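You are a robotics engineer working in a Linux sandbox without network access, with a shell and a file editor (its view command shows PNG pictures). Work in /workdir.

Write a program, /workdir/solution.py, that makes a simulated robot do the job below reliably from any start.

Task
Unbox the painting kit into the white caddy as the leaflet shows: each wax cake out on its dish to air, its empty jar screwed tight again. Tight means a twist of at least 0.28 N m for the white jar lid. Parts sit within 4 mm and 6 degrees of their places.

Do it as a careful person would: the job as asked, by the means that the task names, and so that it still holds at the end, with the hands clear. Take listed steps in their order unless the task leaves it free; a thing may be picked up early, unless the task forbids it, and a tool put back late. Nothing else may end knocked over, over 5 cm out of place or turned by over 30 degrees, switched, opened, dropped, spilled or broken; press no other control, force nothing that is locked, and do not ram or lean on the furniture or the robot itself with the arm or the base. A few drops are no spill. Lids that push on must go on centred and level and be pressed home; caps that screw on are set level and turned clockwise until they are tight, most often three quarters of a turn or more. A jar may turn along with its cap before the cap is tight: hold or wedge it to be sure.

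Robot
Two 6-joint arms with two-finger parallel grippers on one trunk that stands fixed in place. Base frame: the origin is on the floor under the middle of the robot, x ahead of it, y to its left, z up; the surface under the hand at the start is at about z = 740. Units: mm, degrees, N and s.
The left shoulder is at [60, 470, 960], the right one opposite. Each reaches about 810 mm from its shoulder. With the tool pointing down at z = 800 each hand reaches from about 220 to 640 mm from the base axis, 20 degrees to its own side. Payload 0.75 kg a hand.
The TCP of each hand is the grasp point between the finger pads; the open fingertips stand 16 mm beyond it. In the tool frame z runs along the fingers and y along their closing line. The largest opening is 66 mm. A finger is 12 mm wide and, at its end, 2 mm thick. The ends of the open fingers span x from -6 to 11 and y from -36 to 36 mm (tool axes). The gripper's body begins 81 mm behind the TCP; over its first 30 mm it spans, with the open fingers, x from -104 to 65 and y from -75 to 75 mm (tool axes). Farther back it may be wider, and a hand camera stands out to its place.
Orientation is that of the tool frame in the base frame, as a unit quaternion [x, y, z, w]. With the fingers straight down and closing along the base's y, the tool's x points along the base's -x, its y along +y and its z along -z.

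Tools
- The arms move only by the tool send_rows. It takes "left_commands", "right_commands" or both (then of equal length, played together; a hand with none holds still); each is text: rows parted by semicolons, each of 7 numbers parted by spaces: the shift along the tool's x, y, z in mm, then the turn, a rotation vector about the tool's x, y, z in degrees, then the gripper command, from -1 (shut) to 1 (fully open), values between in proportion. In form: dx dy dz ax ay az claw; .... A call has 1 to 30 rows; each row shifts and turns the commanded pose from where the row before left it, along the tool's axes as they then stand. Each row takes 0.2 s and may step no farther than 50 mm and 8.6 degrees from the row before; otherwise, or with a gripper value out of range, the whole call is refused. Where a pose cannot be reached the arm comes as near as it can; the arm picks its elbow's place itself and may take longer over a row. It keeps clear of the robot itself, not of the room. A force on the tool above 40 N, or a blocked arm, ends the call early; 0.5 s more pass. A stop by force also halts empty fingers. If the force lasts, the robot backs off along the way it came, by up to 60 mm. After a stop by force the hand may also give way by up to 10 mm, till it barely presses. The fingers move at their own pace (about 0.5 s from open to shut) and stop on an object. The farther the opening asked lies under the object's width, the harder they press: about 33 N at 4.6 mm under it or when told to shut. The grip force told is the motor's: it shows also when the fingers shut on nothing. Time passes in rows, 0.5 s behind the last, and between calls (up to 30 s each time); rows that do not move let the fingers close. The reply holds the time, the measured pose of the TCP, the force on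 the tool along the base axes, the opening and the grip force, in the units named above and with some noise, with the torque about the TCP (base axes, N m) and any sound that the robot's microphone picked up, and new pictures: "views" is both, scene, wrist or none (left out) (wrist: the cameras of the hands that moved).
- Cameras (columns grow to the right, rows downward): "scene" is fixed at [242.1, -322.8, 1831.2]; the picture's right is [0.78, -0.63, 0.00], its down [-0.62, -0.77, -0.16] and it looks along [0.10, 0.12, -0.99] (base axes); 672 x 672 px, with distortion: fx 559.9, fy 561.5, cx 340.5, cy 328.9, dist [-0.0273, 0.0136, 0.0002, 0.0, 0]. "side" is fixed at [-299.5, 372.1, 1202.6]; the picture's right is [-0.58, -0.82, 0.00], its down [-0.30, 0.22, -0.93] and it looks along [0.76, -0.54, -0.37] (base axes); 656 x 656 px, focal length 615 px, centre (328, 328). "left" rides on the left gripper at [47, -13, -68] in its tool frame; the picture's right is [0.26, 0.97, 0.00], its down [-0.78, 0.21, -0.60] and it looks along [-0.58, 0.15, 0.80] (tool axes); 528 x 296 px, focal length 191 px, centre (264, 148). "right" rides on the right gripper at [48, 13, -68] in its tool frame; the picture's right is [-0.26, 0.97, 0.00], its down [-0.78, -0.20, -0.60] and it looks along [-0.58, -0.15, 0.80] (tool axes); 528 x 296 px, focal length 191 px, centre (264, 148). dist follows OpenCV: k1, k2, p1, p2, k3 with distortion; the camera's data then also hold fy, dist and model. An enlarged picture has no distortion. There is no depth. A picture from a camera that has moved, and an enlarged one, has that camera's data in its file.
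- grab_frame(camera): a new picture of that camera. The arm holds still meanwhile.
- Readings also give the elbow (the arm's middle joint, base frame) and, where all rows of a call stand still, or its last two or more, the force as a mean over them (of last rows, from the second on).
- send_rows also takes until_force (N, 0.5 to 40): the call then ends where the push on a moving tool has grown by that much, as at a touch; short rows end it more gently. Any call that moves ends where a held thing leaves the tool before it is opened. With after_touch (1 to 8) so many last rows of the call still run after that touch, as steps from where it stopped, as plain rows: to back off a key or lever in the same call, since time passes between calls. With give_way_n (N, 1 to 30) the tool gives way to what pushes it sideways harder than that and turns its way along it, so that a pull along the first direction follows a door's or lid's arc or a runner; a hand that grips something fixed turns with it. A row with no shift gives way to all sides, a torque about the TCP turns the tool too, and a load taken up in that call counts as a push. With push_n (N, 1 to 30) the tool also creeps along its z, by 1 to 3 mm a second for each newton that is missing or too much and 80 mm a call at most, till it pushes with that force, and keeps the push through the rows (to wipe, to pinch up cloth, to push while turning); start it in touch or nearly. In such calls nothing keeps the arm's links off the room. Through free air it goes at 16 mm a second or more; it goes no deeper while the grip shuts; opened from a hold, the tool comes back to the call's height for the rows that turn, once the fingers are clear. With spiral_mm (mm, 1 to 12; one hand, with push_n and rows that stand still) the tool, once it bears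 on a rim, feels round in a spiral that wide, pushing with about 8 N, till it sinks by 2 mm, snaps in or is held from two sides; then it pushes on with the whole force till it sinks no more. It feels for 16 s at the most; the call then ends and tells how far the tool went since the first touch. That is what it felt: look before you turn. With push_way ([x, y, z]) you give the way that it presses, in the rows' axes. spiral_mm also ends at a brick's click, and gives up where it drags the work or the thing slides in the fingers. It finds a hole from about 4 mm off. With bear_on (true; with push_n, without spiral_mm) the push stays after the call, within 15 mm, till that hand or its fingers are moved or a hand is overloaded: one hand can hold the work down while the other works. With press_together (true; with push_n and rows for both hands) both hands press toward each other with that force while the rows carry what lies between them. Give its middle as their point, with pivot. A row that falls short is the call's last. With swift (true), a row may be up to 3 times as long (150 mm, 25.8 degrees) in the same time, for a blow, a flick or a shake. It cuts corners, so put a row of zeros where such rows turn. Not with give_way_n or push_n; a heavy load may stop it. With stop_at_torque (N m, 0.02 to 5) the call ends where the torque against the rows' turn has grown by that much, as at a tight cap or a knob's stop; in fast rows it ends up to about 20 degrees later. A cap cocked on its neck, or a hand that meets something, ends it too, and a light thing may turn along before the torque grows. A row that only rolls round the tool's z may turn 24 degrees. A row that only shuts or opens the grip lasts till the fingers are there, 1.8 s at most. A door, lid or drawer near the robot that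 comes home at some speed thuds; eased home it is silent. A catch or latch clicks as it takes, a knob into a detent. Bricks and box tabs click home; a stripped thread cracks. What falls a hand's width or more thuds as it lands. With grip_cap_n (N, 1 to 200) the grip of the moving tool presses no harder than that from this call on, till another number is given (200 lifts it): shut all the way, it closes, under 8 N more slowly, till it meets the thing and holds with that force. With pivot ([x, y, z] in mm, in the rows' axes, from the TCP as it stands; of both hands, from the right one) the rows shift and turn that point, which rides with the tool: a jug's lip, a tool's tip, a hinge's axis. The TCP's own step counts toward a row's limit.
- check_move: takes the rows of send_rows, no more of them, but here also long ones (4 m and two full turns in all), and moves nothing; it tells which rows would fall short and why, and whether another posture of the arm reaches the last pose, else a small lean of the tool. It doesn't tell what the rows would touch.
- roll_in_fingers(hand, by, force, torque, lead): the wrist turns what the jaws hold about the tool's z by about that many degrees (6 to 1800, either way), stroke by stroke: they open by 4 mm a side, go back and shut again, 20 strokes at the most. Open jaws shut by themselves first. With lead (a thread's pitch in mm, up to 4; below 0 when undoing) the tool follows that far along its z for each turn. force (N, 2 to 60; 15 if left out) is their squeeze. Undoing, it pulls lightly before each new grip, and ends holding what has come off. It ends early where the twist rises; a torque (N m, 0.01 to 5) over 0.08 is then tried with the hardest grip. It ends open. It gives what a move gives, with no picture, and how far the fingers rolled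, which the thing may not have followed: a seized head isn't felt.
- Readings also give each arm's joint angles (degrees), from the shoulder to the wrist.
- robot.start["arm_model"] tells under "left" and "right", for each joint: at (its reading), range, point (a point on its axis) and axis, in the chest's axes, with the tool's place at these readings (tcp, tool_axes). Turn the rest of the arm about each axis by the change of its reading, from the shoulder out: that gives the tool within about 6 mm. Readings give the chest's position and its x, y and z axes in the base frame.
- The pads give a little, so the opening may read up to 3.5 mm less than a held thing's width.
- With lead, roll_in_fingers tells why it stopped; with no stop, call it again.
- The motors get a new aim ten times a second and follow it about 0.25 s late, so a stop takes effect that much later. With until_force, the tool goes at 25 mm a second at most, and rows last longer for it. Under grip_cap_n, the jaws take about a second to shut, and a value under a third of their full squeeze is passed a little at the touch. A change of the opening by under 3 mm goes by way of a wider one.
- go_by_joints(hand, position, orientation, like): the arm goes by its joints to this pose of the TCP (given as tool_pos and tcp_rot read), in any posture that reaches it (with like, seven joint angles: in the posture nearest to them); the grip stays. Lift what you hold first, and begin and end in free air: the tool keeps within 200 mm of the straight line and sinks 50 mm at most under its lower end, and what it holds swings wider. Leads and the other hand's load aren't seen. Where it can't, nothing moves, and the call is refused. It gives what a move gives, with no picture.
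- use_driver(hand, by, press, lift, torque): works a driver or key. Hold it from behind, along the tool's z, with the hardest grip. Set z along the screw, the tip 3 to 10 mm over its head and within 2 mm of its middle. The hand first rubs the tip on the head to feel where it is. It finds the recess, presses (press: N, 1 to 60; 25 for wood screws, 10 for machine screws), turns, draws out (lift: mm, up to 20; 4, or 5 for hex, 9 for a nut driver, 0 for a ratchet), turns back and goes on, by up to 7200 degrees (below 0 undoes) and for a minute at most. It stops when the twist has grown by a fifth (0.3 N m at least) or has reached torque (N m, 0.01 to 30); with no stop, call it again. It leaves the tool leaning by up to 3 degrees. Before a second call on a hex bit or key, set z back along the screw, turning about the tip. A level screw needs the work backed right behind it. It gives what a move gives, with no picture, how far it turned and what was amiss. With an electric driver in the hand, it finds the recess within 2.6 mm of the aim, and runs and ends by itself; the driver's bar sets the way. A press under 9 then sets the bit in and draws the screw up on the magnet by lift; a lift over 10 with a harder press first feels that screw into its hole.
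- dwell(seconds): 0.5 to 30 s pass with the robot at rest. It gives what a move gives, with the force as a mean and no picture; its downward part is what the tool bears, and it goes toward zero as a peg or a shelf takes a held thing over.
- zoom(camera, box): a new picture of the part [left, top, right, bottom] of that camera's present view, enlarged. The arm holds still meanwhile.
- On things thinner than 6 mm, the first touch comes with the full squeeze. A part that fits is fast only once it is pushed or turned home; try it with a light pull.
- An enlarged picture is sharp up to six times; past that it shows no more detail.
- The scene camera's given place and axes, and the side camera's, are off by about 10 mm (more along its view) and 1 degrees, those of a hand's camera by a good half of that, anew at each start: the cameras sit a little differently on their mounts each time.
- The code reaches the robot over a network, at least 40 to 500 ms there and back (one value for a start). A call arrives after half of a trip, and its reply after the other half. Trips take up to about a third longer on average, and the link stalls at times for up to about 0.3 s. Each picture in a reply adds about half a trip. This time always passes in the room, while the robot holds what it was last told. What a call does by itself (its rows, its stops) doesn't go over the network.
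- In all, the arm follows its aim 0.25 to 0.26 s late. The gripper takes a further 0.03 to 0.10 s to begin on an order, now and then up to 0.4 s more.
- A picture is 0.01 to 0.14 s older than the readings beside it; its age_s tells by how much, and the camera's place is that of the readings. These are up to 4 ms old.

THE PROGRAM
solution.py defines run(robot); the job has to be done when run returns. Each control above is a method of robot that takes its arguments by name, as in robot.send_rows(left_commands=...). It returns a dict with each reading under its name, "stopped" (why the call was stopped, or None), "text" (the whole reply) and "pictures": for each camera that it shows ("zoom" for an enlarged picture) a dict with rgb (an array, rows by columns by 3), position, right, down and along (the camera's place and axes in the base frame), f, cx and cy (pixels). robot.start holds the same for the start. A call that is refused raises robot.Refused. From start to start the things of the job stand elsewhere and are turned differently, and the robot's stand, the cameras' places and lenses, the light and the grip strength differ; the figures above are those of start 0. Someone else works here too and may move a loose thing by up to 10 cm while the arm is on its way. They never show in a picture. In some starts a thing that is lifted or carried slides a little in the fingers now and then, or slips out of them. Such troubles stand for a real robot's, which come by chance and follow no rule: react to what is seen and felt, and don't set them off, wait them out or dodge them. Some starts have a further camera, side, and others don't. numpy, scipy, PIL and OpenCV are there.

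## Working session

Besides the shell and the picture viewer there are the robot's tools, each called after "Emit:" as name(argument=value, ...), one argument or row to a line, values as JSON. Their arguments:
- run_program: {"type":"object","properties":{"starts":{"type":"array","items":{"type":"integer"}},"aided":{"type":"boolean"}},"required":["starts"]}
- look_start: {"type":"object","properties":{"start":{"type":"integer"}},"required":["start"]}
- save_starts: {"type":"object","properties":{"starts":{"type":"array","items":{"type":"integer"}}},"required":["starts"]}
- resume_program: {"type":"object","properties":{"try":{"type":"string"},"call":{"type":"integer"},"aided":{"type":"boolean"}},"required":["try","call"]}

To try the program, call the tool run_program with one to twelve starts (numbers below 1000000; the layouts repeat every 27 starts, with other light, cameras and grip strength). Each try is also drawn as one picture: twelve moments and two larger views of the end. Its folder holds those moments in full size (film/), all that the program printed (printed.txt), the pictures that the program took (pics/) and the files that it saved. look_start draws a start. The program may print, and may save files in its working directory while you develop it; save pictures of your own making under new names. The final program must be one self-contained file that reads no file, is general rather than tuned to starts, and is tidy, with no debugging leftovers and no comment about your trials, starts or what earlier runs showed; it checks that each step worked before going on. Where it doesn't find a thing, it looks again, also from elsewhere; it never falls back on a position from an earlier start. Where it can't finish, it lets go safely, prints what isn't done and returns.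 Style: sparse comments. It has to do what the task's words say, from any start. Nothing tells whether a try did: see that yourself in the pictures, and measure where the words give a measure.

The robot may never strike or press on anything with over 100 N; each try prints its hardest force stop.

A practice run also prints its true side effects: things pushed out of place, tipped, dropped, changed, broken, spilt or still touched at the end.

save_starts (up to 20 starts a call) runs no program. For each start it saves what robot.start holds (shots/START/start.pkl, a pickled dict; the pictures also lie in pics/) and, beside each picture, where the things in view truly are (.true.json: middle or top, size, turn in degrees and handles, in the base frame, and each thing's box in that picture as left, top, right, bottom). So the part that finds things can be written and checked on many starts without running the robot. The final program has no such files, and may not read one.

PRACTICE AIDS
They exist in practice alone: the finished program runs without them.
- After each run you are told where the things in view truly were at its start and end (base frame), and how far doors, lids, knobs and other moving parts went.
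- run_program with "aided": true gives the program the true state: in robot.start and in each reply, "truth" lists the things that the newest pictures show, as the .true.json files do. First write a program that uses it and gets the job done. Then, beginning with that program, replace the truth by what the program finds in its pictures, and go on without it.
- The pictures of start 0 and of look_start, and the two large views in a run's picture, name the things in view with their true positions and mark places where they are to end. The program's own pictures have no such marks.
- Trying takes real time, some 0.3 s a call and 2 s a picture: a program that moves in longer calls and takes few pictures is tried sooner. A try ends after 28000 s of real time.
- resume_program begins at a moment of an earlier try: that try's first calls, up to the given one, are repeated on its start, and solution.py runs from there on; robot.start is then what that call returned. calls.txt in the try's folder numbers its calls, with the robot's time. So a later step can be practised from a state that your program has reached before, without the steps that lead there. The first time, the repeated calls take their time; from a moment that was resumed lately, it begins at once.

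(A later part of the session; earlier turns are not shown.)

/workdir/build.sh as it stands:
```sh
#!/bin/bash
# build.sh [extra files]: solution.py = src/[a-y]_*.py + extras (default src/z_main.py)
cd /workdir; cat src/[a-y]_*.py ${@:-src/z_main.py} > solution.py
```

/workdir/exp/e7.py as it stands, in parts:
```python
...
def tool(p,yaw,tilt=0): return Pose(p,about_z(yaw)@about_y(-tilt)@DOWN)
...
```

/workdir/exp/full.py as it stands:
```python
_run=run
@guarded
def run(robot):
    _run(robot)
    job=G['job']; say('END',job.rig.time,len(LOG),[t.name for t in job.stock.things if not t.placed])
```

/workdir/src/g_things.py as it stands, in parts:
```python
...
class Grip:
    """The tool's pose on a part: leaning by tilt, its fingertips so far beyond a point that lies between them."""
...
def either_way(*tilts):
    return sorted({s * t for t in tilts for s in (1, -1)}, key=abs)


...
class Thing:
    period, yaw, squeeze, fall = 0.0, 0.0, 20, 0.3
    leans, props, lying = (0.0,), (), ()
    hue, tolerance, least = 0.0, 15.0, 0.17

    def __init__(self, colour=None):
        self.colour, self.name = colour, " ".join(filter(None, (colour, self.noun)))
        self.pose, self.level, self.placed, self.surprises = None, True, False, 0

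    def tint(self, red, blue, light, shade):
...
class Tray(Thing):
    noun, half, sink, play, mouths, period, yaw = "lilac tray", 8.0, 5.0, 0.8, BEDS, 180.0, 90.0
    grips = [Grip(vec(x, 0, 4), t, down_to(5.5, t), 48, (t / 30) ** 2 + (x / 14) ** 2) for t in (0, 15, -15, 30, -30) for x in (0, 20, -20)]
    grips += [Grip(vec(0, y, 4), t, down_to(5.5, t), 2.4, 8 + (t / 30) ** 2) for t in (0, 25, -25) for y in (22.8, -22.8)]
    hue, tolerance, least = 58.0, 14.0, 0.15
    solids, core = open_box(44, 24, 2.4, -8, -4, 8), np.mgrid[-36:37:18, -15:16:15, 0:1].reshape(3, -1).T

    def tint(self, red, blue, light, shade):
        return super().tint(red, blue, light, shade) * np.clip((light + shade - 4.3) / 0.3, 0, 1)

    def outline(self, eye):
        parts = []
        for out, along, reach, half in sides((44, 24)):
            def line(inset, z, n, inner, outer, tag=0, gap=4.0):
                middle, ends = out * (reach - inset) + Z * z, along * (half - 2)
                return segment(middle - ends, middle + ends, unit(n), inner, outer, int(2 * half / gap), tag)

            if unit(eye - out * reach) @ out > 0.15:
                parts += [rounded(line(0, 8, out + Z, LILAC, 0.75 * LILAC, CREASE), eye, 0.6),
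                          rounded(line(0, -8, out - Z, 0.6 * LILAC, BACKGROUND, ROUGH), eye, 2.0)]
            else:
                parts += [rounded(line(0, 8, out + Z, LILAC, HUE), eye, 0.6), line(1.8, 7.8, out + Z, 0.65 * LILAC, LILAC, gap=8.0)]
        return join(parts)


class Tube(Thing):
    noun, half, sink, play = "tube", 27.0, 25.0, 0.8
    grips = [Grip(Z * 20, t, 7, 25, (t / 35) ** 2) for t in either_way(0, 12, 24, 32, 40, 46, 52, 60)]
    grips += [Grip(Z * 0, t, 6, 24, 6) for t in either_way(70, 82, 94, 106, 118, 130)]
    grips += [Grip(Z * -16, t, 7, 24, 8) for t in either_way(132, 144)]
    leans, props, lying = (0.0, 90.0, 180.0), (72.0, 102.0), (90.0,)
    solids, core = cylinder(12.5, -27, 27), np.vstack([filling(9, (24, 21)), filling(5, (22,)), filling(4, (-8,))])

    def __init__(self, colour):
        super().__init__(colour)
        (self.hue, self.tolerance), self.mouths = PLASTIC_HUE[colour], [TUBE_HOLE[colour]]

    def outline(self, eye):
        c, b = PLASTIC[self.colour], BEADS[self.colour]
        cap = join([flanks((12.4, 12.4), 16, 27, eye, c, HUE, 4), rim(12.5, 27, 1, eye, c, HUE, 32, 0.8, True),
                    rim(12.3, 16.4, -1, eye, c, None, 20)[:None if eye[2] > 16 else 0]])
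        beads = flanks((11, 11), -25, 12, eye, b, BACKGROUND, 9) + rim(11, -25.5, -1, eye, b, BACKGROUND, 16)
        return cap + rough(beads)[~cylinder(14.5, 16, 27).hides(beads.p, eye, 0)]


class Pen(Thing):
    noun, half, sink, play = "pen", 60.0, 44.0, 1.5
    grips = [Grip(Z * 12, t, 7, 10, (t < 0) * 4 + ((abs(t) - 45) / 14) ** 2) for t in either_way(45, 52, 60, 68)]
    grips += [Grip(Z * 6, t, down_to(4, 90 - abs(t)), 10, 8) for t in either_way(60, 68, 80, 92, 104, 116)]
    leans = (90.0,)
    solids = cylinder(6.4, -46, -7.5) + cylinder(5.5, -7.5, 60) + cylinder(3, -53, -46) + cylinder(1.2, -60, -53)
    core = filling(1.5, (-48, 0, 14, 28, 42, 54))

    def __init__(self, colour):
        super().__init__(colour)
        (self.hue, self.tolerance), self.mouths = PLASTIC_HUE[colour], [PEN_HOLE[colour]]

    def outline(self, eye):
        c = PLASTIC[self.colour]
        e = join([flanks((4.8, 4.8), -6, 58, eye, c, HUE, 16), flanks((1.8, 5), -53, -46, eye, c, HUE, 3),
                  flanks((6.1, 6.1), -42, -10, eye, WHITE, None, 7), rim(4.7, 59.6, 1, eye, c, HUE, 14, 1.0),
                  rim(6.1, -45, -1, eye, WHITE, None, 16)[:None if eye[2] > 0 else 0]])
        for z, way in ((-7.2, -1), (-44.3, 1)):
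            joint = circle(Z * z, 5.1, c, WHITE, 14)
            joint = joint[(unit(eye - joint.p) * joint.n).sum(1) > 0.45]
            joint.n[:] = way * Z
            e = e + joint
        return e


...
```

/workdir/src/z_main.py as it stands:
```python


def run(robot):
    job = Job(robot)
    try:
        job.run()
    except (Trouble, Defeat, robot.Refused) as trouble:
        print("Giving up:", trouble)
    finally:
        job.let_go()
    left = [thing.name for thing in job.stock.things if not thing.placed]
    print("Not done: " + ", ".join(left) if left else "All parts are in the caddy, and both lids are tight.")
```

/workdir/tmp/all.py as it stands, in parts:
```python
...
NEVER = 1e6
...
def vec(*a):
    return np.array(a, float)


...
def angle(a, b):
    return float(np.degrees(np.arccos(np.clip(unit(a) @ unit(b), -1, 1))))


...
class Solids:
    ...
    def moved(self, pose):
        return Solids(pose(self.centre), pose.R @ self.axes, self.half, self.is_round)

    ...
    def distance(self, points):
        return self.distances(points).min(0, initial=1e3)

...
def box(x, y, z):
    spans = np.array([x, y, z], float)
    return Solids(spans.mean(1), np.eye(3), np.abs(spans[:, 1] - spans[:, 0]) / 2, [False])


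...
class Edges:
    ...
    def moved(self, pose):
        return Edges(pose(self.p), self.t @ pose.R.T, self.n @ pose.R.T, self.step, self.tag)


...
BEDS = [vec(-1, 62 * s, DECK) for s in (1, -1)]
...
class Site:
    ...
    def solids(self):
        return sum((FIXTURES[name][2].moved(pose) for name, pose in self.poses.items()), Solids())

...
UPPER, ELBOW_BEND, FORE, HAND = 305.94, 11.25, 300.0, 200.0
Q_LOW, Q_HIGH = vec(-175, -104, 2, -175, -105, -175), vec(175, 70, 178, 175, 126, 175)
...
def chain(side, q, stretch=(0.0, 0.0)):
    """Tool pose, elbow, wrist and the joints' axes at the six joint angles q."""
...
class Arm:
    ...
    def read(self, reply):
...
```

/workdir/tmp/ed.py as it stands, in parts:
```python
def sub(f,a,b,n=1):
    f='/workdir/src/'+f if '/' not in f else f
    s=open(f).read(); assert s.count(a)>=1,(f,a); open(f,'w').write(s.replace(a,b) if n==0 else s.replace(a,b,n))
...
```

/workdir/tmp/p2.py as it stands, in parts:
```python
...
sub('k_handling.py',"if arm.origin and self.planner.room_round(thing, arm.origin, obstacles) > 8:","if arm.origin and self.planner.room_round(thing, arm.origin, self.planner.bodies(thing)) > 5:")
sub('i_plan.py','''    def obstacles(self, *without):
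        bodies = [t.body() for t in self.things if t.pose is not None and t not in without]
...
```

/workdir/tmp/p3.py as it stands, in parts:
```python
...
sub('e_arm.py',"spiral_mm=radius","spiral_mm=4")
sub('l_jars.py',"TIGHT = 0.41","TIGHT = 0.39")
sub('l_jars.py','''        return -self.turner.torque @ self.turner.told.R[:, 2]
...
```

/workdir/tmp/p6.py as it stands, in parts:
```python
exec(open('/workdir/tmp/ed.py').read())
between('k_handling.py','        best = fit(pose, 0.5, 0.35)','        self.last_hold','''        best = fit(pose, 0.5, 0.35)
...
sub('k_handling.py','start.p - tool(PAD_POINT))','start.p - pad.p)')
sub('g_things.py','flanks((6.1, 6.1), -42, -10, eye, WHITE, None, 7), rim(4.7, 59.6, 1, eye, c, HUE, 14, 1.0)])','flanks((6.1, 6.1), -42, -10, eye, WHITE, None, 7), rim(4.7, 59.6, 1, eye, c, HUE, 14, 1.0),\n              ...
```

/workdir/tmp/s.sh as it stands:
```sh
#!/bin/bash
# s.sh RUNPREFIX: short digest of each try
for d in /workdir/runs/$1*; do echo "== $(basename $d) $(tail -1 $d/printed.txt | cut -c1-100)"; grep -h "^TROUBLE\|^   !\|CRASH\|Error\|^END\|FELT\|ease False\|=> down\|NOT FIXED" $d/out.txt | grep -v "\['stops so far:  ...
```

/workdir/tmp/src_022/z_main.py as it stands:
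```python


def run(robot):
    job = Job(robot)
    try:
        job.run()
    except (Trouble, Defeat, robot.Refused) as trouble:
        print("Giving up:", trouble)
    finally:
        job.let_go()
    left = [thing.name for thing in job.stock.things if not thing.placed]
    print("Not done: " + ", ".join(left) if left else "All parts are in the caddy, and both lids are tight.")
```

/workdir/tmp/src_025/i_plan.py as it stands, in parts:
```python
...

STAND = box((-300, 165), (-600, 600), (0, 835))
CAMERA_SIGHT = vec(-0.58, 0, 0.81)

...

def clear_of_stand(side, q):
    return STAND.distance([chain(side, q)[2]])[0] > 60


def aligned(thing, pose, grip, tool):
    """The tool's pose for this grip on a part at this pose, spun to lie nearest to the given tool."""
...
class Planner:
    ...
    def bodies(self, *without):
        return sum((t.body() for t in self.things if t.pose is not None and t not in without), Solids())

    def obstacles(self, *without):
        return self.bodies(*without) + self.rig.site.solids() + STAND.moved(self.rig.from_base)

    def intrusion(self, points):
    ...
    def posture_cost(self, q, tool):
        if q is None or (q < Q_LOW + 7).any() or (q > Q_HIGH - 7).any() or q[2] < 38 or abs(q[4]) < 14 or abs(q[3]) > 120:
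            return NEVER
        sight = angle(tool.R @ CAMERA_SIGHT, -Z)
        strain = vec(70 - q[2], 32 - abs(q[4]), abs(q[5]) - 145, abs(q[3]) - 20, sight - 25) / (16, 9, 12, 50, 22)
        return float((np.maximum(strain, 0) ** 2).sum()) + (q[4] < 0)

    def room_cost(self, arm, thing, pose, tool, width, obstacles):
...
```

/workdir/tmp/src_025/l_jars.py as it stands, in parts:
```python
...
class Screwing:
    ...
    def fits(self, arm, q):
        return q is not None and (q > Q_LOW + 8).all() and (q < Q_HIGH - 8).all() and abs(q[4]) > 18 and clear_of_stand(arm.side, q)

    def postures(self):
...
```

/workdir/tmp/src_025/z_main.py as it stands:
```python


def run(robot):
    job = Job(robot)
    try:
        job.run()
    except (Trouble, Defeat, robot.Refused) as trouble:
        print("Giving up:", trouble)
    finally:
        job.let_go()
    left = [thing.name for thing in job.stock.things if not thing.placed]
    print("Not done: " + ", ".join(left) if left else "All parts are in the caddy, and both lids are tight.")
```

```bash
cd /workdir && cp -r src tmp/src_026a && cat tmp/ed.py && cat > tmp/p7.py <<'EOF'
exec(open('/workdir/tmp/ed.py').read())
sub('i_plan.py','''STAND = box((-300, 165), (-600, 600), (0, 835))
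''','''STAND = box((-300, 165), (-600, 600), (0, 835))  # in the base frame
WALL = box((-900, 900), (-900, -600), (0, 2000))  # in the work frame
WRIST_ROOM = 64.0
''')
sub('i_plan.py','''def clear_of_stand(side, q):
    return STAND.distance([chain(side, q)[2]])[0] > 60


''','')
sub('i_plan.py','''    def obstacles(self, *without):
        return self.bodies(*without) + self.rig.site.solids() + STAND.moved(self.rig.from_base)
''','''    def furniture(self):
        return WALL + STAND.moved(self.rig.from_base)

    def obstacles(self, *without):
        return self.bodies(*without) + self.rig.site.solids() + self.furniture()

    def wrist_room(self, tool):
        return self.furniture().distance([tool(-HAND * Z)])[0]
''')
sub('i_plan.py','''        sight = angle(tool.R @ CAMERA_SIGHT, -Z)
        strain = vec(70 - q[2], 32 - abs(q[4]), abs(q[5]) - 145, abs(q[3]) - 20, sight - 25) / (16, 9, 12, 50, 22)
        return float((np.maximum(strain, 0) ** 2).sum()) + (q[4] < 0)
''','''        sight, room = angle(tool.R @ CAMERA_SIGHT, -Z), self.wrist_room(tool) - WRIST_ROOM
        strain = vec(70 - q[2], 32 - abs(q[4]), abs(q[5]) - 145, abs(q[3]) - 20, sight - 25, 20 - room) / (16, 9, 12, 50, 22, 10)
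        return float((np.maximum(strain, 0) ** 2).sum()) + (q[4] < 0) if room > 0 else NEVER
''')
sub('l_jars.py','''        return q is not None and (q > Q_LOW + 8).all() and (q < Q_HIGH - 8).all() and abs(q[4]) > 18 and clear_of_stand(arm.side, q)
''','''        if q is None or (q < Q_LOW + 8).any() or (q > Q_HIGH - 8).any() or abs(q[4]) < 18:
            return False
        return self.stock.planner.wrist_room(self.rig.from_base * chain(arm.side, q)[0]) > WRIST_ROOM
''')
EOF
python tmp/p7.py; cat tmp/t7.py | head -80
```

```text
def sub(f,a,b,n=1):
    f='/workdir/src/'+f if '/' not in f else f
    s=open(f).read(); assert s.count(a)>=1,(f,a); open(f,'w').write(s.replace(a,b) if n==0 else s.replace(a,b,n))
def between(f,a,b,new):
    f='/workdir/src/'+f if '/' not in f else f
    s=open(f).read(); i=s.index(a); j=s.index(b,i+1) if b else len(s); open(f,'w').write(s[:i]+new+s[j:])
__name__='x'; exec(open('/workdir/tmp/t2.py').read()); import time
class Fake:
    def __init__(s,d): s.start=pickle.load(open('shots/0/start.pkl','rb'))
def offline(d):
    rig=Rig(Fake(d)); s=int(d.split('start')[1]); rig.from_base=Pose(-caddy_of(s)); inv=Inventory(rig); v=mosaic_of(d)
    inv.overhead.mosaic=lambda: v; inv.overhead.refine=lambda v:None
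    return rig,inv,v
def err(th,T):
    c=[t for t in T if t.name==th.name]
    if th.pose is None: return 'MISSING'
    if not c: return 'none'
    pose=th.pose; t=min(c,key=lambda t:norm(t.pose.p-pose.p)); tilt=angle(pose.R[:,2],Z)
    return f"d{np.round(pose.p-t.pose.p,1)} tilt {tilt:.0f}/{t.t['tilt']}" if norm(pose.p-t.pose.p)>2 or abs(tilt-t.t['tilt'])>3 else ''
if sys.argv[1]=='survey':
  for d in sys.argv[2:]:
    rig,inv,v=offline(d); T=survey_truth(d); t0=time.time(); inv.survey()
    print(d[-7:],f'{time.time()-t0:.0f}s',*[f'{t.name}: {err(t,T)};' for t in inv.things if err(t,T)],[(n,p.p) for n,p in rig.site.poses.items() if p is not FIXTURES[n][0]])
    pickle.dump(([(t.pose and (t.pose.p,t.pose.R),t.level) for t in inv.things],inv.planner.foreign),open(d+'/inv.pkl','wb'))
    im=u8(cv2.resize(v.img,None,fx=.25,fy=.25,interpolation=cv2.INTER_AREA)); g=np.argwhere((inv.planner.foreign>0)&(inv.planner.foreign<6))*4-FIELD
    for u in (v.project(np.c_[g,np.full(len(g),740)])/4).astype(int): cv2.circle(im,tuple(u.tolist()),1,(255,0,0),-1)
    show(im,'f'+d[-2:])
def loaded(d):
    rig,inv,v=offline(d); P,F=pickle.load(open(d+'/inv.pkl','rb')); inv.planner.foreign=F
    for t,(p,l) in zip(inv.things,P): t.pose=p and Pose(*p); t.level=l
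    return rig,inv
def tilt(T): return f"{angle(T.R[:,2],-Z)*np.sign(T.R[2,0]):.0f}"
if sys.argv[1]=='plan':
  for d in sys.argv[2:]:
    rig,inv=loaded(d); P=inv.planner; t0=time.time(); out=[]
    for th in inv.things:
        for k in range(4):
            if th.pose is None or th.placed: break
            m=P.next_transfer(th)
            if m is None: out.append(th.name+' NONE'); break
            out.append(f"{m.thing.name[0]}{m.thing.noun.split()[-1]}:{m.arm.name[0].upper()}{tilt(m.pick.tool)}/{tilt(m.drop.tool)}{'' if m.final else '>'} {m.pick.cost:.0f}+{m.drop.cost:.0f}")
            m.thing.pose=m.goal; m.thing.placed=m.final; m.thing.level=True
    print(d[-7:],caddy_of(int(d[-2:]))[:2],f'{time.time()-t0:.0f}s',' | '.join(out))
```

```bash
cd /workdir && cat > tmp/p8.py <<'EOF'
exec(open('/workdir/tmp/ed.py').read())
sub('g_things.py','''    grips = [Grip(Z * 12, t, 7, 10, (t < 0) * 4 + ((abs(t) - 45) / 14) ** 2) for t in either_way(45, 52, 60, 68)]
''','''    grips = [Grip(Z * z, t, 7, 10, (t < 0) * 4 + ((abs(t) - 45) / 14) ** 2 + 1.5 * (z > 4))
             for z in (4, 12) for t in either_way(45, 52, 60, 68)]
''')
sub('g_things.py','''    grips = [Grip(Z * 20, t, 7, 25, (t / 35) ** 2) for t in either_way(0, 12, 24, 32, 40, 46, 52, 60)]
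''','''    grips = [Grip(Z * 20, t, 7, 25, (t / 35) ** 2 + (0 < t < 50) + 2 * (20 < t < 50)) for t in either_way(0, 12, 24, 32, 40, 46, 52, 60)]
''')
sub('g_things.py','period, yaw, squeeze, fall = 0.0, 0.0, 20, 0.3','period, yaw, squeeze, fall = 0.0, 0.0, 30, 0.3')
sub('g_things.py','''    noun, half, sink, play, mouths, period, yaw = "lilac tray", 8.0, 5.0, 0.8, BEDS, 180.0, 90.0''','''    noun, half, sink, play, mouths, period, yaw, squeeze = "lilac tray", 8.0, 5.0, 0.8, BEDS, 180.0, 90.0, 20''')
EOF
python tmp/p8.py; cat tmp/t26.py; ls runs | tail -30; (time python tmp/t7.py plan runs/011* runs/012* 2>&1 | cut -c1-420)
```

```text
exec(open('/workdir/tmp/rv.py').read().split("if __name__")[0])
ims=[]
for a in sys.argv[1:]:
    if 'start' in a: L=log(a); continue
    v,inv,e=view_at(L,int(a)); site=inv.rig.site; site.clutter=inv.planner.bodies(*([inv.things[e['load']]] if e['load'] is not None else []))
    ed=site.edges(v); f=site.fit_camera(v,vec(1,1,1,.3,.3,.3),(4,3,2.5,2))
    if f is None: print(a,'none'); continue
    print(a,'share %.2f count %d'%(f.share,f.count),f.x.round(1))
    im=u8(255*(v.img.clip(0,255)/255)**0.7)
    for uv,fo,se in zip(v.project(ed.p,v.pose.nudged(f.x)),f.found,f.seen):
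        if se: cv2.circle(im,tuple(uv.round().astype(int).tolist()),1,(0,255,0) if fo else (255,0,0),-1)
    cv2.putText(im,a,(25,20),0,0.6,(255,255,0),2); ims.append(im)
mont(ims,3,'/workdir/tmp/m.png')
016_start27
016_start28
016_start33
017_start28
017_start33
018_start33
018_start38
019_start33
019_start38
020_start29
020_start42
021_start29
022_start27
022_start29
022_start30
022_start32
023_start27
023_start32
023_start33
023_start35
024_start29
024_start31
024_start39
024_start45
025_start29
025_start34
025_start35
025_start36
025_start37
025_start43
start27 [ 470. -155.] 14s pcake:L34/34 0+2 | bcake:R24/24 1+0 | jjar:L24/24 0+0 | jjar:L11/12> 0+0 | jjar:R12/12 0+0 | ltray:R25/25 5+0 | ltray:L-15/-15> 1+2 | ltray:R0/0 0+0 | ptube:R52/52 0+1 | btube:R0/0 0+0 | ppen:R-45/45 7+0 | bpen:R-45/45 7+1 | ttweezers:R-45/45 7+1
start28 [420. -55.] 9s pcake:L12/12 0+0 | bcake:L24/24 0+1 | jjar:L12/12 0+0 | jjar:L24/40 0+1 | ltray:L0/0 0+2 | ltray:L15/15> 0+0 | ltray:R0/0 0+0 | ptube:R52/52 0+1 | btube:R0/-0 0+0 | ppen:R-31/60 5+1 | bpen:R-39/52 7+1 | ttweezers:R-38/52 7+1
start29 [420. -55.] 8s pcake:L12/12 0+0 | jjar:L12/12 0+0 | jjar:L40/40 0+1 | ltray:L-0/0 0+2 | ltray:L15/15> 0+0 | ltray:R0/0 0+0 | ptube:R52/52 1+1 | btube:R0/-0 0+0 | ppen:R-31/60 5+1 | bpen:R-39/52 7+1 | ttweezers:R-38/52 7+1
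start30 [420. -55.] 9s pcake:L12/12 0+0 | bcake:L24/24 0+1 | jjar:L12/12 0+0 | jjar:L43/-40 0+7 | ltray:L0/0 0+2 | ltray:L15/15> 0+0 | ltray:R0/0 0+0 | ptube:R52/52 0+1 | btube:R13/-0 1+0 | ppen:R-31/60 5+1 | bpen:R-39/52 7+1 | ttweezers:R-38/52 7+1
start31 [ 470. -105.] 9s ltray:L34/30> 1+1 | pcake:L24/24 0+1 | bcake:R34/34 1+0 | jjar:R12/12 0+0 | jjar:L7/24 0+0 | ltray:L-25/-25 3+5 | ltray:R0/0 0+0 | ptube:R52/52 0+1 | btube:R14/-0 0+0 | ppen:R-31/60 6+1 | bpen:R-45/45 7+0 | ttweezers:R-45/45 7+1
start32 [470. -55.] 26s pcake:L12/12 0+1 | bcake:L34/34 0+1 | jjar:R12/12 0+0 | jjar:L12/12 0+0 | ltray:L25/25 0+2 | ltray:L15/15> 3+0 | ltray:R0/0 0+0 | ptube:R52/52 0+1 | btube:R30/28> 1+0 | btube:R50/-40 0+6 | ppen:R-31/60 5+2 | bpen:R-45/45 7+0 | ttweezers:R-45/45 8+0
start34 [470. -55.] 31s pcake:L12/12 0+1 | bcake:L34/34 0+1 | jjar:L12/12 0+0 | jjar:L46/46 0+3 | ltray:L25/25 0+2 | ltray:L15/15> 0+0 | ltray:R0/0 0+0 | ptube:R52/52 1+1 | btube:R16/16> 0+0 | btube:R50/-40 0+6 | ppen:R-31/60 5+2 | bpen:R-45/45 7+0 | ttweezers:R-45/45 8+0
start35 [420. -55.] 9s pcake:L12/12 0+0 | bcake:L24/24 0+1 | jjar:L12/12 0+0 | jjar:L25/40 0+1 | ltray:L0/0 0+2 | ltray:L16/15> 0+0 | ltray:R0/0 0+0 | ptube:L43/40 1+0 | btube:R0/-0 0+0 | ppen:R-31/60 5+1 | bpen:R-39/52 7+1 | ttweezers:R-38/52 7+1
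start36 [420. -55.] 9s pcake:L12/12 0+0 | bcake:L-24/-24 3+3 | jjar:L10/24 0+0 | jjar:L43/-40 0+7 | ltray:L0/0 0+2 | ltray:L14/15> 0+0 | ltray:R0/0 0+0 | ptube:R52/52 1+1 | btube:R0/-0 0+0 | ppen:R-31/60 5+1 | bpen:R-39/52 7+1 | ttweezers:R-38/52 7+1
start37 [420. -55.] 8s pcake:L12/12 0+0 | bcake:L24/24 0+1 | jjar:R12/12 0+0 | jjar:L6/24 0+0 | ltray:L0/0 0+2 | ltray:L-14/-15> 2+1 | ltray:R0/0 0+0 | ptube:R52/52 0+1 | btube:R0/-0 0+0 | ppen:R-31/60 5+1 | bpen:R-39/52 7+1 | ttweezers:R-38/52 7+1
start39 [ 520. -105.] 11s pcake:L34/34 0+1 | bcake:L12/12> 0+0 | bcake:R12/12 0+0 | jjar:L-25/58 3+1 | jjar:L38/58> 1+2 | jjar:R12/12 0+0 | ltray:L-15/-15> 3+1 | ltray:R0/0 0+0 | ltray:L15/15> 1+0 | ltray:R25/25 0+0 | ptube:R52/52 0+1 | btube:R12/12 0+0 | ppen:R-24/68 3+2 | bpen:R-46/45 8+0 | ttweezers:R-45/45 8+0
start42 [420. -55.] 27s pcake:L12/12 0+0 | bcake:L24/24 0+1 | jjar:L12/12 0+0 | jjar:L40/52 9+1 | ltray:L0/0 0+2 | ltray:L15/15> 0+0 | ltray:R0/0 0+0 | ptube:R52/52 0+1 | btube:R16/16> 0+0 | btube:R-30/60 3+1 | ppen:R-31/60 5+1 | bpen:R-39/52 7+1 | ttweezers:R-38/52 7+1
start43 [420. -55.] 30s pcake:L12/12 0+0 | bcake:L24/24 0+1 | jjar:L12/12 0+0 | jjar:L40/40 0+1 | ltray:L0/0 0+2 | ltray:L-23/-30> 4+3 | ltray:R0/0 0+0 | ptube:R52/52 0+1 | btube:R35/16> 1+0 | btube:R-30/60 3+1 | ppen:R-31/60 5+1 | bpen:R-39/52 7+1 | ttweezers:R-38/52 7+1
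start45 [ 470. -105.] 12s pcake:L24/24 1+1 | bcake:R34/34 1+0 | jjar:R12/12 0+0 | jjar:R12/12 0+0 | ltray:L25/25 0+3 | ltray:L-0/0> 1+1 | ltray:R0/0 0+0 | ptube:R52/52 0+1 | btube:R0/-0 0+0 | ppen:R-31/60 6+1 | bpen:R-45/45 7+0 | ttweezers:R-45/45 7+1
real	3m36.479s
user	3m35.531s
sys	0m0.907s
```

```bash
cd /workdir && ./build.sh src/z_main.py exp/dbg.py exp/full.py && python -c "import ast;ast.parse(open('solution.py').read())"; df -h /workdir | tail -1; du -sh runs
```

```text
/dev/vda        252G  5.5G   76G   7% /
3.9G	runs
```

Emit:
run_program(
  starts=[29,34,35,43,42,44],
  aided=true,
)

```text
start 29: the program ran to its end; ended at 887 s after 553 calls; force stops 0; side effects: none; picture: runs/026_start29/film.png
truly, at the start (base frame, mm): wax jar middle [321.0, 178.0, 767.0], turned 61.0 degrees; pink wax cake middle [315.0, 275.0, 758.0], turned -90.0 degrees; lilac sorting tray middle [415.0, 168.0, 761.0], turned 90.0 degrees; pink placing pen middle [377.0, -283.0, 778.0], turned 90.0 degrees; pink drill tube middle [545.0, -215.0, 776.0], turned 161.0 degrees; wax jar middle [291.0, 36.0, 763.0], turned -109.0 degrees; blue wax cake middle [320.0, 178.0, 762.0], turned -18.0 degrees; lilac sorting tray middle [492.0, 243.0, 761.0], turned 78.0 degrees; blue placing pen middle [377.0, -393.0, 778.0], turned 90.0 degrees; blue drill tube middle [569.0, -342.0, 767.0], turned -141.0 degrees; guarded tweezers middle [377.0, -337.0, 774.0], turned 90.0 degrees; white jar lid middle [321.0, 178.0, 778.0], turned 61.0 degrees; white jar lid middle [291.0, 36.0, 774.0], turned -109.0 degrees; white desk caddy middle [420.0, -55.0, 775.0], turned -90.0 degrees; purple kit carton middle [395.0, 227.0, 759.0], turned -90.0 degrees;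 unboxing project board middle [395.0, -55.0, 744.0], turned -90.0 degrees
truly, at the end (base frame, mm): wax jar middle [358.0, -160.0, 771.0], turned -51.0 degrees; pink wax cake middle [360.0, -20.0, 766.0], turned 142.0 degrees; lilac sorting tray middle [419.0, -117.0, 768.0], turned 90.0 degrees; pink placing pen middle [485.0, -3.0, 817.0], turned -104.0 degrees; pink drill tube middle [485.0, 49.0, 803.0], turned 137.0 degrees; wax jar middle [359.0, 49.0, 771.0], turned -51.0 degrees; blue wax cake middle [360.0, -91.0, 766.0], turned -24.0 degrees; lilac sorting tray middle [418.0, 7.0, 768.0], turned 90.0 degrees; blue placing pen middle [485.0, -107.0, 817.0], turned -138.0 degrees; blue drill tube middle [485.0, -160.0, 803.0], turned 164.0 degrees; guarded tweezers middle [486.0, -56.0, 817.0], turned -90.0 degrees; white jar lid middle [358.0, -160.0, 782.0], turned 51.0 degrees; white jar lid middle [359.0, 49.0, 782.0], turned -51.0 degrees; purple kit carton middle [395.0, 227.0, 759.0], turned -90.0 degrees; upturned carton top middle [395.0, -341.0, 763.0], turned -90.0 degrees; unboxing project board middle [395.0, -55.0, 744.0], turned -90.0 degrees
All parts are in the caddy, and both lids are tight.

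start 34: the program ran to its end; ended at 722 s after 445 calls; force stops 0; side effects: none; picture: runs/026_start34/film.png
truly, at the start (base frame, mm): wax jar middle [348.0, 364.0, 754.0], turned 162.0 degrees; pink wax cake middle [365.0, 275.0, 758.0], turned -90.0 degrees; lilac sorting tray middle [450.0, 227.0, 761.0], turned -90.0 degrees; pink placing pen middle [427.0, -283.0, 778.0], turned 90.0 degrees; pink drill tube middle [600.0, -406.0, 776.0], turned 84.0 degrees; wax jar middle [332.0, 236.0, 767.0], turned 141.0 degrees; blue wax cake middle [365.0, 179.0, 758.0], turned -90.0 degrees; lilac sorting tray middle [531.0, 282.0, 761.0], turned 73.0 degrees; blue placing pen middle [427.0, -393.0, 778.0], turned 90.0 degrees; blue drill tube middle [405.0, -496.0, 752.0], turned 178.0 degrees; guarded tweezers middle [427.0, -337.0, 774.0], turned 90.0 degrees; white jar lid middle [348.0, 364.0, 765.0], turned 162.0 degrees; white jar lid middle [332.0, 236.0, 778.0], turned 141.0 degrees; purple kit carton middle [445.0, 227.0, 759.0], turned -90.0 degrees; unboxing project board middle [445.0, -55.0, 744.0], turned -90.0 degrees; white desk caddy middle [470.0, -55.0, 775.0], turned -90.0 degrees
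truly, at the end (base frame, mm): wax jar middle [407.0, -161.0, 771.0], turned -151.0 degrees; pink wax cake middle [408.0, -19.0, 766.0], turned -2.0 degrees; lilac sorting tray middle [467.0, 6.0, 768.0], turned 90.0 degrees; pink placing pen middle [533.0, -4.0, 817.0], turned -114.0 degrees; pink drill tube middle [534.0, 49.0, 803.0], turned 176.0 degrees; wax jar middle [407.0, 50.0, 771.0], turned -83.0 degrees; blue wax cake middle [408.0, -94.0, 766.0], turned 41.0 degrees; lilac sorting tray middle [467.0, -119.0, 768.0], turned -90.0 degrees; blue placing pen middle [534.0, -107.0, 817.0], turned -110.0 degrees; blue drill tube middle [534.0, -161.0, 803.0], turned -103.0 degrees; guarded tweezers middle [534.0, -55.0, 817.0], turned -90.0 degrees; white jar lid middle [407.0, -161.0, 782.0], turned -151.0 degrees; white jar lid middle [407.0, 50.0, 782.0], turned -83.0 degrees
All parts are in the caddy, and both lids are tight.

start 35: the program ran to its end; ended at 686 s after 388 calls; force stops 0; side effects: none; picture: runs/026_start35/film.png
truly, at the start (base frame, mm): wax jar middle [574.0, 258.0, 754.0], turned -106.0 degrees; pink wax cake middle [315.0, 275.0, 758.0], turned -90.0 degrees; lilac sorting tray middle [377.0, 210.0, 761.0], turned 58.0 degrees; pink placing pen middle [377.0, -283.0, 778.0], turned 90.0 degrees; pink drill tube middle [569.0, -10.0, 767.0], turned -37.0 degrees; wax jar middle [351.0, 364.0, 758.0], turned 10.0 degrees; blue wax cake middle [315.0, 179.0, 758.0], turned -90.0 degrees; lilac sorting tray middle [480.0, 227.0, 761.0], turned -90.0 degrees; blue placing pen middle [377.0, -393.0, 778.0], turned 90.0 degrees; blue drill tube middle [417.0, -487.0, 767.0], turned 46.0 degrees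; guarded tweezers middle [377.0, -337.0, 774.0], turned 90.0 degrees; white jar lid middle [574.0, 258.0, 765.0], turned -106.0 degrees; white jar lid middle [351.0, 367.0, 769.0], turned 10.0 degrees; white desk caddy middle [420.0, -55.0, 775.0], turned -90.0 degrees; unboxing project board middle [395.0, -55.0, 744.0], turned -90.0 degrees; upturned carton top middle [395.0, -337.0, 763.0], turned -90.0 degrees
truly, at the end (base frame, mm): wax jar middle [358.0, 51.0, 771.0], turned -140.0 degrees; pink wax cake middle [358.0, -20.0, 766.0], turned 84.0 degrees; lilac sorting tray middle [420.0, -116.0, 768.0], turned 90.0 degrees; pink placing pen middle [485.0, -3.0, 817.0], turned -107.0 degrees; pink drill tube middle [486.0, 51.0, 803.0], turned 22.0 degrees; wax jar middle [359.0, -160.0, 771.0], turned -161.0 degrees; blue wax cake middle [358.0, -91.0, 766.0], turned 59.0 degrees; lilac sorting tray middle [419.0, 7.0, 768.0], turned 90.0 degrees; blue placing pen middle [485.0, -107.0, 817.0], turned -128.0 degrees; blue drill tube middle [486.0, -161.0, 803.0], turned 58.0 degrees; guarded tweezers middle [486.0, -55.0, 817.0], turned -90.0 degrees; white jar lid middle [358.0, 51.0, 782.0], turned -140.0 degrees; white jar lid middle [359.0, -160.0, 782.0], turned -161.0 degrees; purple kit carton middle [395.0, 227.0, 759.0], turned -90.0 degrees; upturned carton top middle [395.0, -338.0, 763.0], turned -90.0 degrees; unboxing project board middle [395.0, -55.0, 744.0], turned -90.0 degrees
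All parts are in the caddy, and both lids are tight.

start 43: the program ran to its end; ended at 746 s after 390 calls; force stops 0; side effects: none; picture: runs/026_start43/film.png
truly, at the start (base frame, mm): wax jar middle [323.0, 369.0, 754.0], turned 159.0 degrees; pink wax cake middle [315.0, 275.0, 758.0], turned -90.0 degrees; lilac sorting tray middle [390.0, 192.0, 761.0], turned 103.0 degrees; pink placing pen middle [377.0, -283.0, 778.0], turned 90.0 degrees; pink drill tube middle [280.0, -292.0, 780.0], turned 60.0 degrees; wax jar middle [469.0, 269.0, 767.0], turned 115.0 degrees; blue wax cake middle [315.0, 179.0, 758.0], turned -90.0 degrees; lilac sorting tray middle [570.0, 251.0, 754.0], turned -77.0 degrees; blue placing pen middle [377.0, -393.0, 778.0], turned 90.0 degrees; blue drill tube middle [580.0, -288.0, 760.0], turned 97.0 degrees; guarded tweezers middle [377.0, -337.0, 774.0], turned 90.0 degrees; white jar lid middle [323.0, 369.0, 765.0], turned 158.0 degrees; white jar lid middle [469.0, 269.0, 778.0], turned 115.0 degrees; white desk caddy middle [420.0, -55.0, 775.0], turned -90.0 degrees; unboxing project board middle [395.0, -55.0, 744.0], turned -90.0 degrees; purple kit carton middle [395.0, 227.0, 759.0], turned -90.0 degrees
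truly, at the end (base frame, mm): wax jar middle [359.0, -161.0, 771.0], turned 19.0 degrees; pink wax cake middle [360.0, -18.0, 766.0], turned 129.0 degrees; lilac sorting tray middle [420.0, 7.0, 768.0], turned -90.0 degrees; pink placing pen middle [486.0, -3.0, 817.0], turned -111.0 degrees; pink drill tube middle [484.0, 49.0, 803.0], turned -40.0 degrees; wax jar middle [360.0, 50.0, 771.0], turned 0.0 degrees; blue wax cake middle [359.0, -89.0, 766.0], turned 77.0 degrees; lilac sorting tray middle [418.0, -117.0, 768.0], turned -90.0 degrees; blue placing pen middle [485.0, -107.0, 817.0], turned -142.0 degrees; blue drill tube middle [485.0, -161.0, 803.0], turned 78.0 degrees; guarded tweezers middle [484.0, -55.0, 817.0], turned -89.0 degrees; white jar lid middle [359.0, -161.0, 782.0], turned 19.0 degrees; white jar lid middle [360.0, 50.0, 782.0], turned 0.0 degrees; purple kit carton middle [395.0, 227.0, 759.0], turned -90.0 degrees; upturned carton top middle [394.0, -338.0, 763.0], turned -90.0 degrees; unboxing project board middle [395.0, -55.0, 744.0], turned -90.0 degrees
All parts are in the caddy, and both lids are tight.

start 42: the program ran to its end; ended at 819 s after 407 calls; force stops 0; side effects: none; picture: runs/026_start42/film.png
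truly, at the start (base frame, mm): wax jar middle [308.0, 243.0, 767.0], turned -23.0 degrees; pink wax cake middle [316.0, 278.0, 758.0], turned -92.0 degrees; lilac sorting tray middle [400.0, 227.0, 761.0], turned -90.0 degrees; pink placing pen middle [377.0, -283.0, 778.0], turned 90.0 degrees; pink drill tube middle [570.0, -333.0, 767.0], turned -175.0 degrees; wax jar middle [565.0, 1.0, 760.0], turned -139.0 degrees; blue wax cake middle [315.0, 179.0, 758.0], turned -90.0 degrees; lilac sorting tray middle [491.0, 238.0, 761.0], turned 77.0 degrees; blue placing pen middle [377.0, -393.0, 778.0], turned 90.0 degrees; blue drill tube middle [592.0, -248.0, 752.0], turned 91.0 degrees; guarded tweezers middle [377.0, -337.0, 774.0], turned 90.0 degrees; white jar lid middle [308.0, 243.0, 778.0], turned -23.0 degrees; white jar lid middle [570.0, 1.0, 770.0], turned -139.0 degrees; upturned carton top middle [395.0, -337.0, 763.0], turned -90.0 degrees; purple kit carton middle [395.0, 227.0, 759.0], turned -90.0 degrees; white desk caddy middle [420.0, -55.0, 775.0], turned -90.0 degrees
truly, at the end (base frame, mm): wax jar middle [358.0, 49.0, 771.0], turned 141.0 degrees; pink wax cake middle [359.0, -19.0, 766.0], turned -11.0 degrees; lilac sorting tray middle [418.0, 8.0, 768.0], turned 90.0 degrees; pink placing pen middle [485.0, -3.0, 817.0], turned -114.0 degrees; pink drill tube middle [485.0, 51.0, 803.0], turned 105.0 degrees; wax jar middle [359.0, -159.0, 771.0], turned -131.0 degrees; blue wax cake middle [358.0, -91.0, 766.0], turned 56.0 degrees; lilac sorting tray middle [419.0, -117.0, 768.0], turned -90.0 degrees; blue placing pen middle [485.0, -107.0, 817.0], turned -127.0 degrees; blue drill tube middle [484.0, -160.0, 803.0], turned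 -157.0 degrees; guarded tweezers middle [485.0, -54.0, 817.0], turned -90.0 degrees; white jar lid middle [358.0, 49.0, 782.0], turned 141.0 degrees; white jar lid middle [359.0, -159.0, 782.0], turned -131.0 degrees; purple kit carton middle [395.0, 227.0, 759.0], turned -90.0 degrees; upturned carton top middle [395.0, -338.0, 763.0], turned -90.0 degrees; unboxing project board middle [395.0, -55.0, 744.0], turned -90.0 degrees
All parts are in the caddy, and both lids are tight.

start 44: the program ran to its end; ended at 608 s after 403 calls; force stops 0; side effects: none; picture: runs/026_start44/film.png
truly, at the start (base frame, mm): wax jar middle [480.0, 158.0, 767.0], turned -82.0 degrees; pink wax cake middle [312.0, 272.0, 758.0], turned -86.0 degrees; lilac sorting tray middle [400.0, 227.0, 761.0], turned -90.0 degrees; pink placing pen middle [377.0, -283.0, 778.0], turned 90.0 degrees; pink drill tube middle [312.0, -250.0, 780.0], turned -3.0 degrees; wax jar middle [334.0, 297.0, 773.0], turned -146.0 degrees; blue wax cake middle [315.0, 179.0, 758.0], turned -90.0 degrees; lilac sorting tray middle [488.0, 242.0, 761.0], turned -80.0 degrees; blue placing pen middle [377.0, -393.0, 778.0], turned 90.0 degrees; blue drill tube middle [543.0, -104.0, 776.0], turned -126.0 degrees; guarded tweezers middle [377.0, -337.0, 774.0], turned 90.0 degrees; white jar lid middle [480.0, 158.0, 778.0], turned -82.0 degrees; white jar lid middle [344.0, 292.0, 775.0], turned -146.0 degrees; white desk caddy middle [420.0, -55.0, 775.0], turned -90.0 degrees; unboxing project board middle [395.0, -55.0, 744.0], turned -90.0 degrees; purple kit carton middle [395.0, 227.0, 759.0], turned -90.0 degrees
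truly, at the end (base frame, mm): wax jar middle [359.0, 50.0, 771.0], turned -17.0 degrees; pink wax cake middle [361.0, -20.0, 766.0], turned -177.0 degrees; lilac sorting tray middle [420.0, -116.0, 768.0], turned 90.0 degrees; pink placing pen middle [486.0, -2.0, 817.0], turned -102.0 degrees; pink drill tube middle [485.0, 51.0, 803.0], turned -169.0 degrees; wax jar middle [359.0, -160.0, 771.0], turned 132.0 degrees; blue wax cake middle [359.0, -92.0, 766.0], turned 157.0 degrees; lilac sorting tray middle [418.0, 6.0, 768.0], turned -90.0 degrees; blue placing pen middle [485.0, -107.0, 817.0], turned -134.0 degrees; blue drill tube middle [485.0, -160.0, 803.0], turned 171.0 degrees; guarded tweezers middle [485.0, -55.0, 817.0], turned -91.0 degrees; white jar lid middle [359.0, 50.0, 782.0], turned -17.0 degrees; white jar lid middle [359.0, -160.0, 782.0], turned 132.0 degrees; purple kit carton middle [395.0, 227.0, 759.0], turned -90.0 degrees; upturned carton top middle [395.0, -336.0, 763.0], turned -90.0 degrees; unboxing project board middle [395.0, -55.0, 744.0], turned -90.0 degrees
All parts are in the caddy, and both lids are tight.
```

```bash
cd /workdir; tmp/s.sh 026 130 | grep -v "NOT FIXED" | head -70; cp -r src tmp/src_026; ls runs/026_start34; cat runs/026_start34/printed.txt
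```

```text
== 026_start29 All parts are in the caddy, and both lids are tight.
  => down [1.32 0.08 0.02]
   ! 218 send_rows ['stopped in row 25 (right hand): the torque grew by the amount asked
  => down [207.52   3.54   0.24]
  => down [0.3  0.29 0.22]
END 885.6 552 []
== 026_start34 All parts are in the caddy, and both lids are tight.
  => down [0.79 0.26 0.04]
TROUBLE 258 Replan the blue tube is not where it was thought to be
  => down [ 2.08  0.06 90.03]
TROUBLE 316 Replan the pink pen is not where it was thought to be
  ease False (43.7, 1.5) (2.5 2.1 49.6 F0) (-0.4 -0.4 42.9 F-0) (-0.0 -2.1 42.0 F1) (0.0 0.7 40.4 F2) (-0.2 1.1 35.0 F1) (0.1 -0.4
END 720.0 443 []
== 026_start35 All parts are in the caddy, and both lids are tight.
  => down [1.01 0.02 0.07]
TROUBLE 229 Replan the pink tube is not where it was thought to be
TROUBLE 232 Replan the pink tube is not where it was thought to be
TROUBLE 234 Replan the pink tube is not where it was thought to be
END 682.3 387 []
== 026_start42 All parts are in the caddy, and both lids are tight.
  => down [0.81 0.02 0.25]
TROUBLE 245 Replan the blue tube is not where it was thought to be
TROUBLE 249 Replan the blue tube is not where it was thought to be
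TROUBLE 251 Replan the blue tube is not where it was thought to be
TROUBLE 254 Replan the blue tube is not where it was thought to be
TROUBLE 257 Replan the blue tube is not where it was thought to be
TROUBLE 259 Trouble the blue tube is not to be seen
  => down [ 0.22  0.1  90.09]
END 817.0 406 []
== 026_start43 All parts are in the caddy, and both lids are tight.
TROUBLE 176 Replan the lilac tray is not where it was thought to be
  => down [0.84 0.06 0.13]
  => down [ 1.35  0.06 90.02]
END 742.2 389 []
== 026_start44 All parts are in the caddy, and both lids are tight.
  => down [0.91 0.01 0.17]
END 606.8 402 []
calls.txt
film
film.png
keep.pkl
log.pkl
out.txt
pics
printed.txt
solution.py
All parts are in the caddy, and both lids are tight.
```

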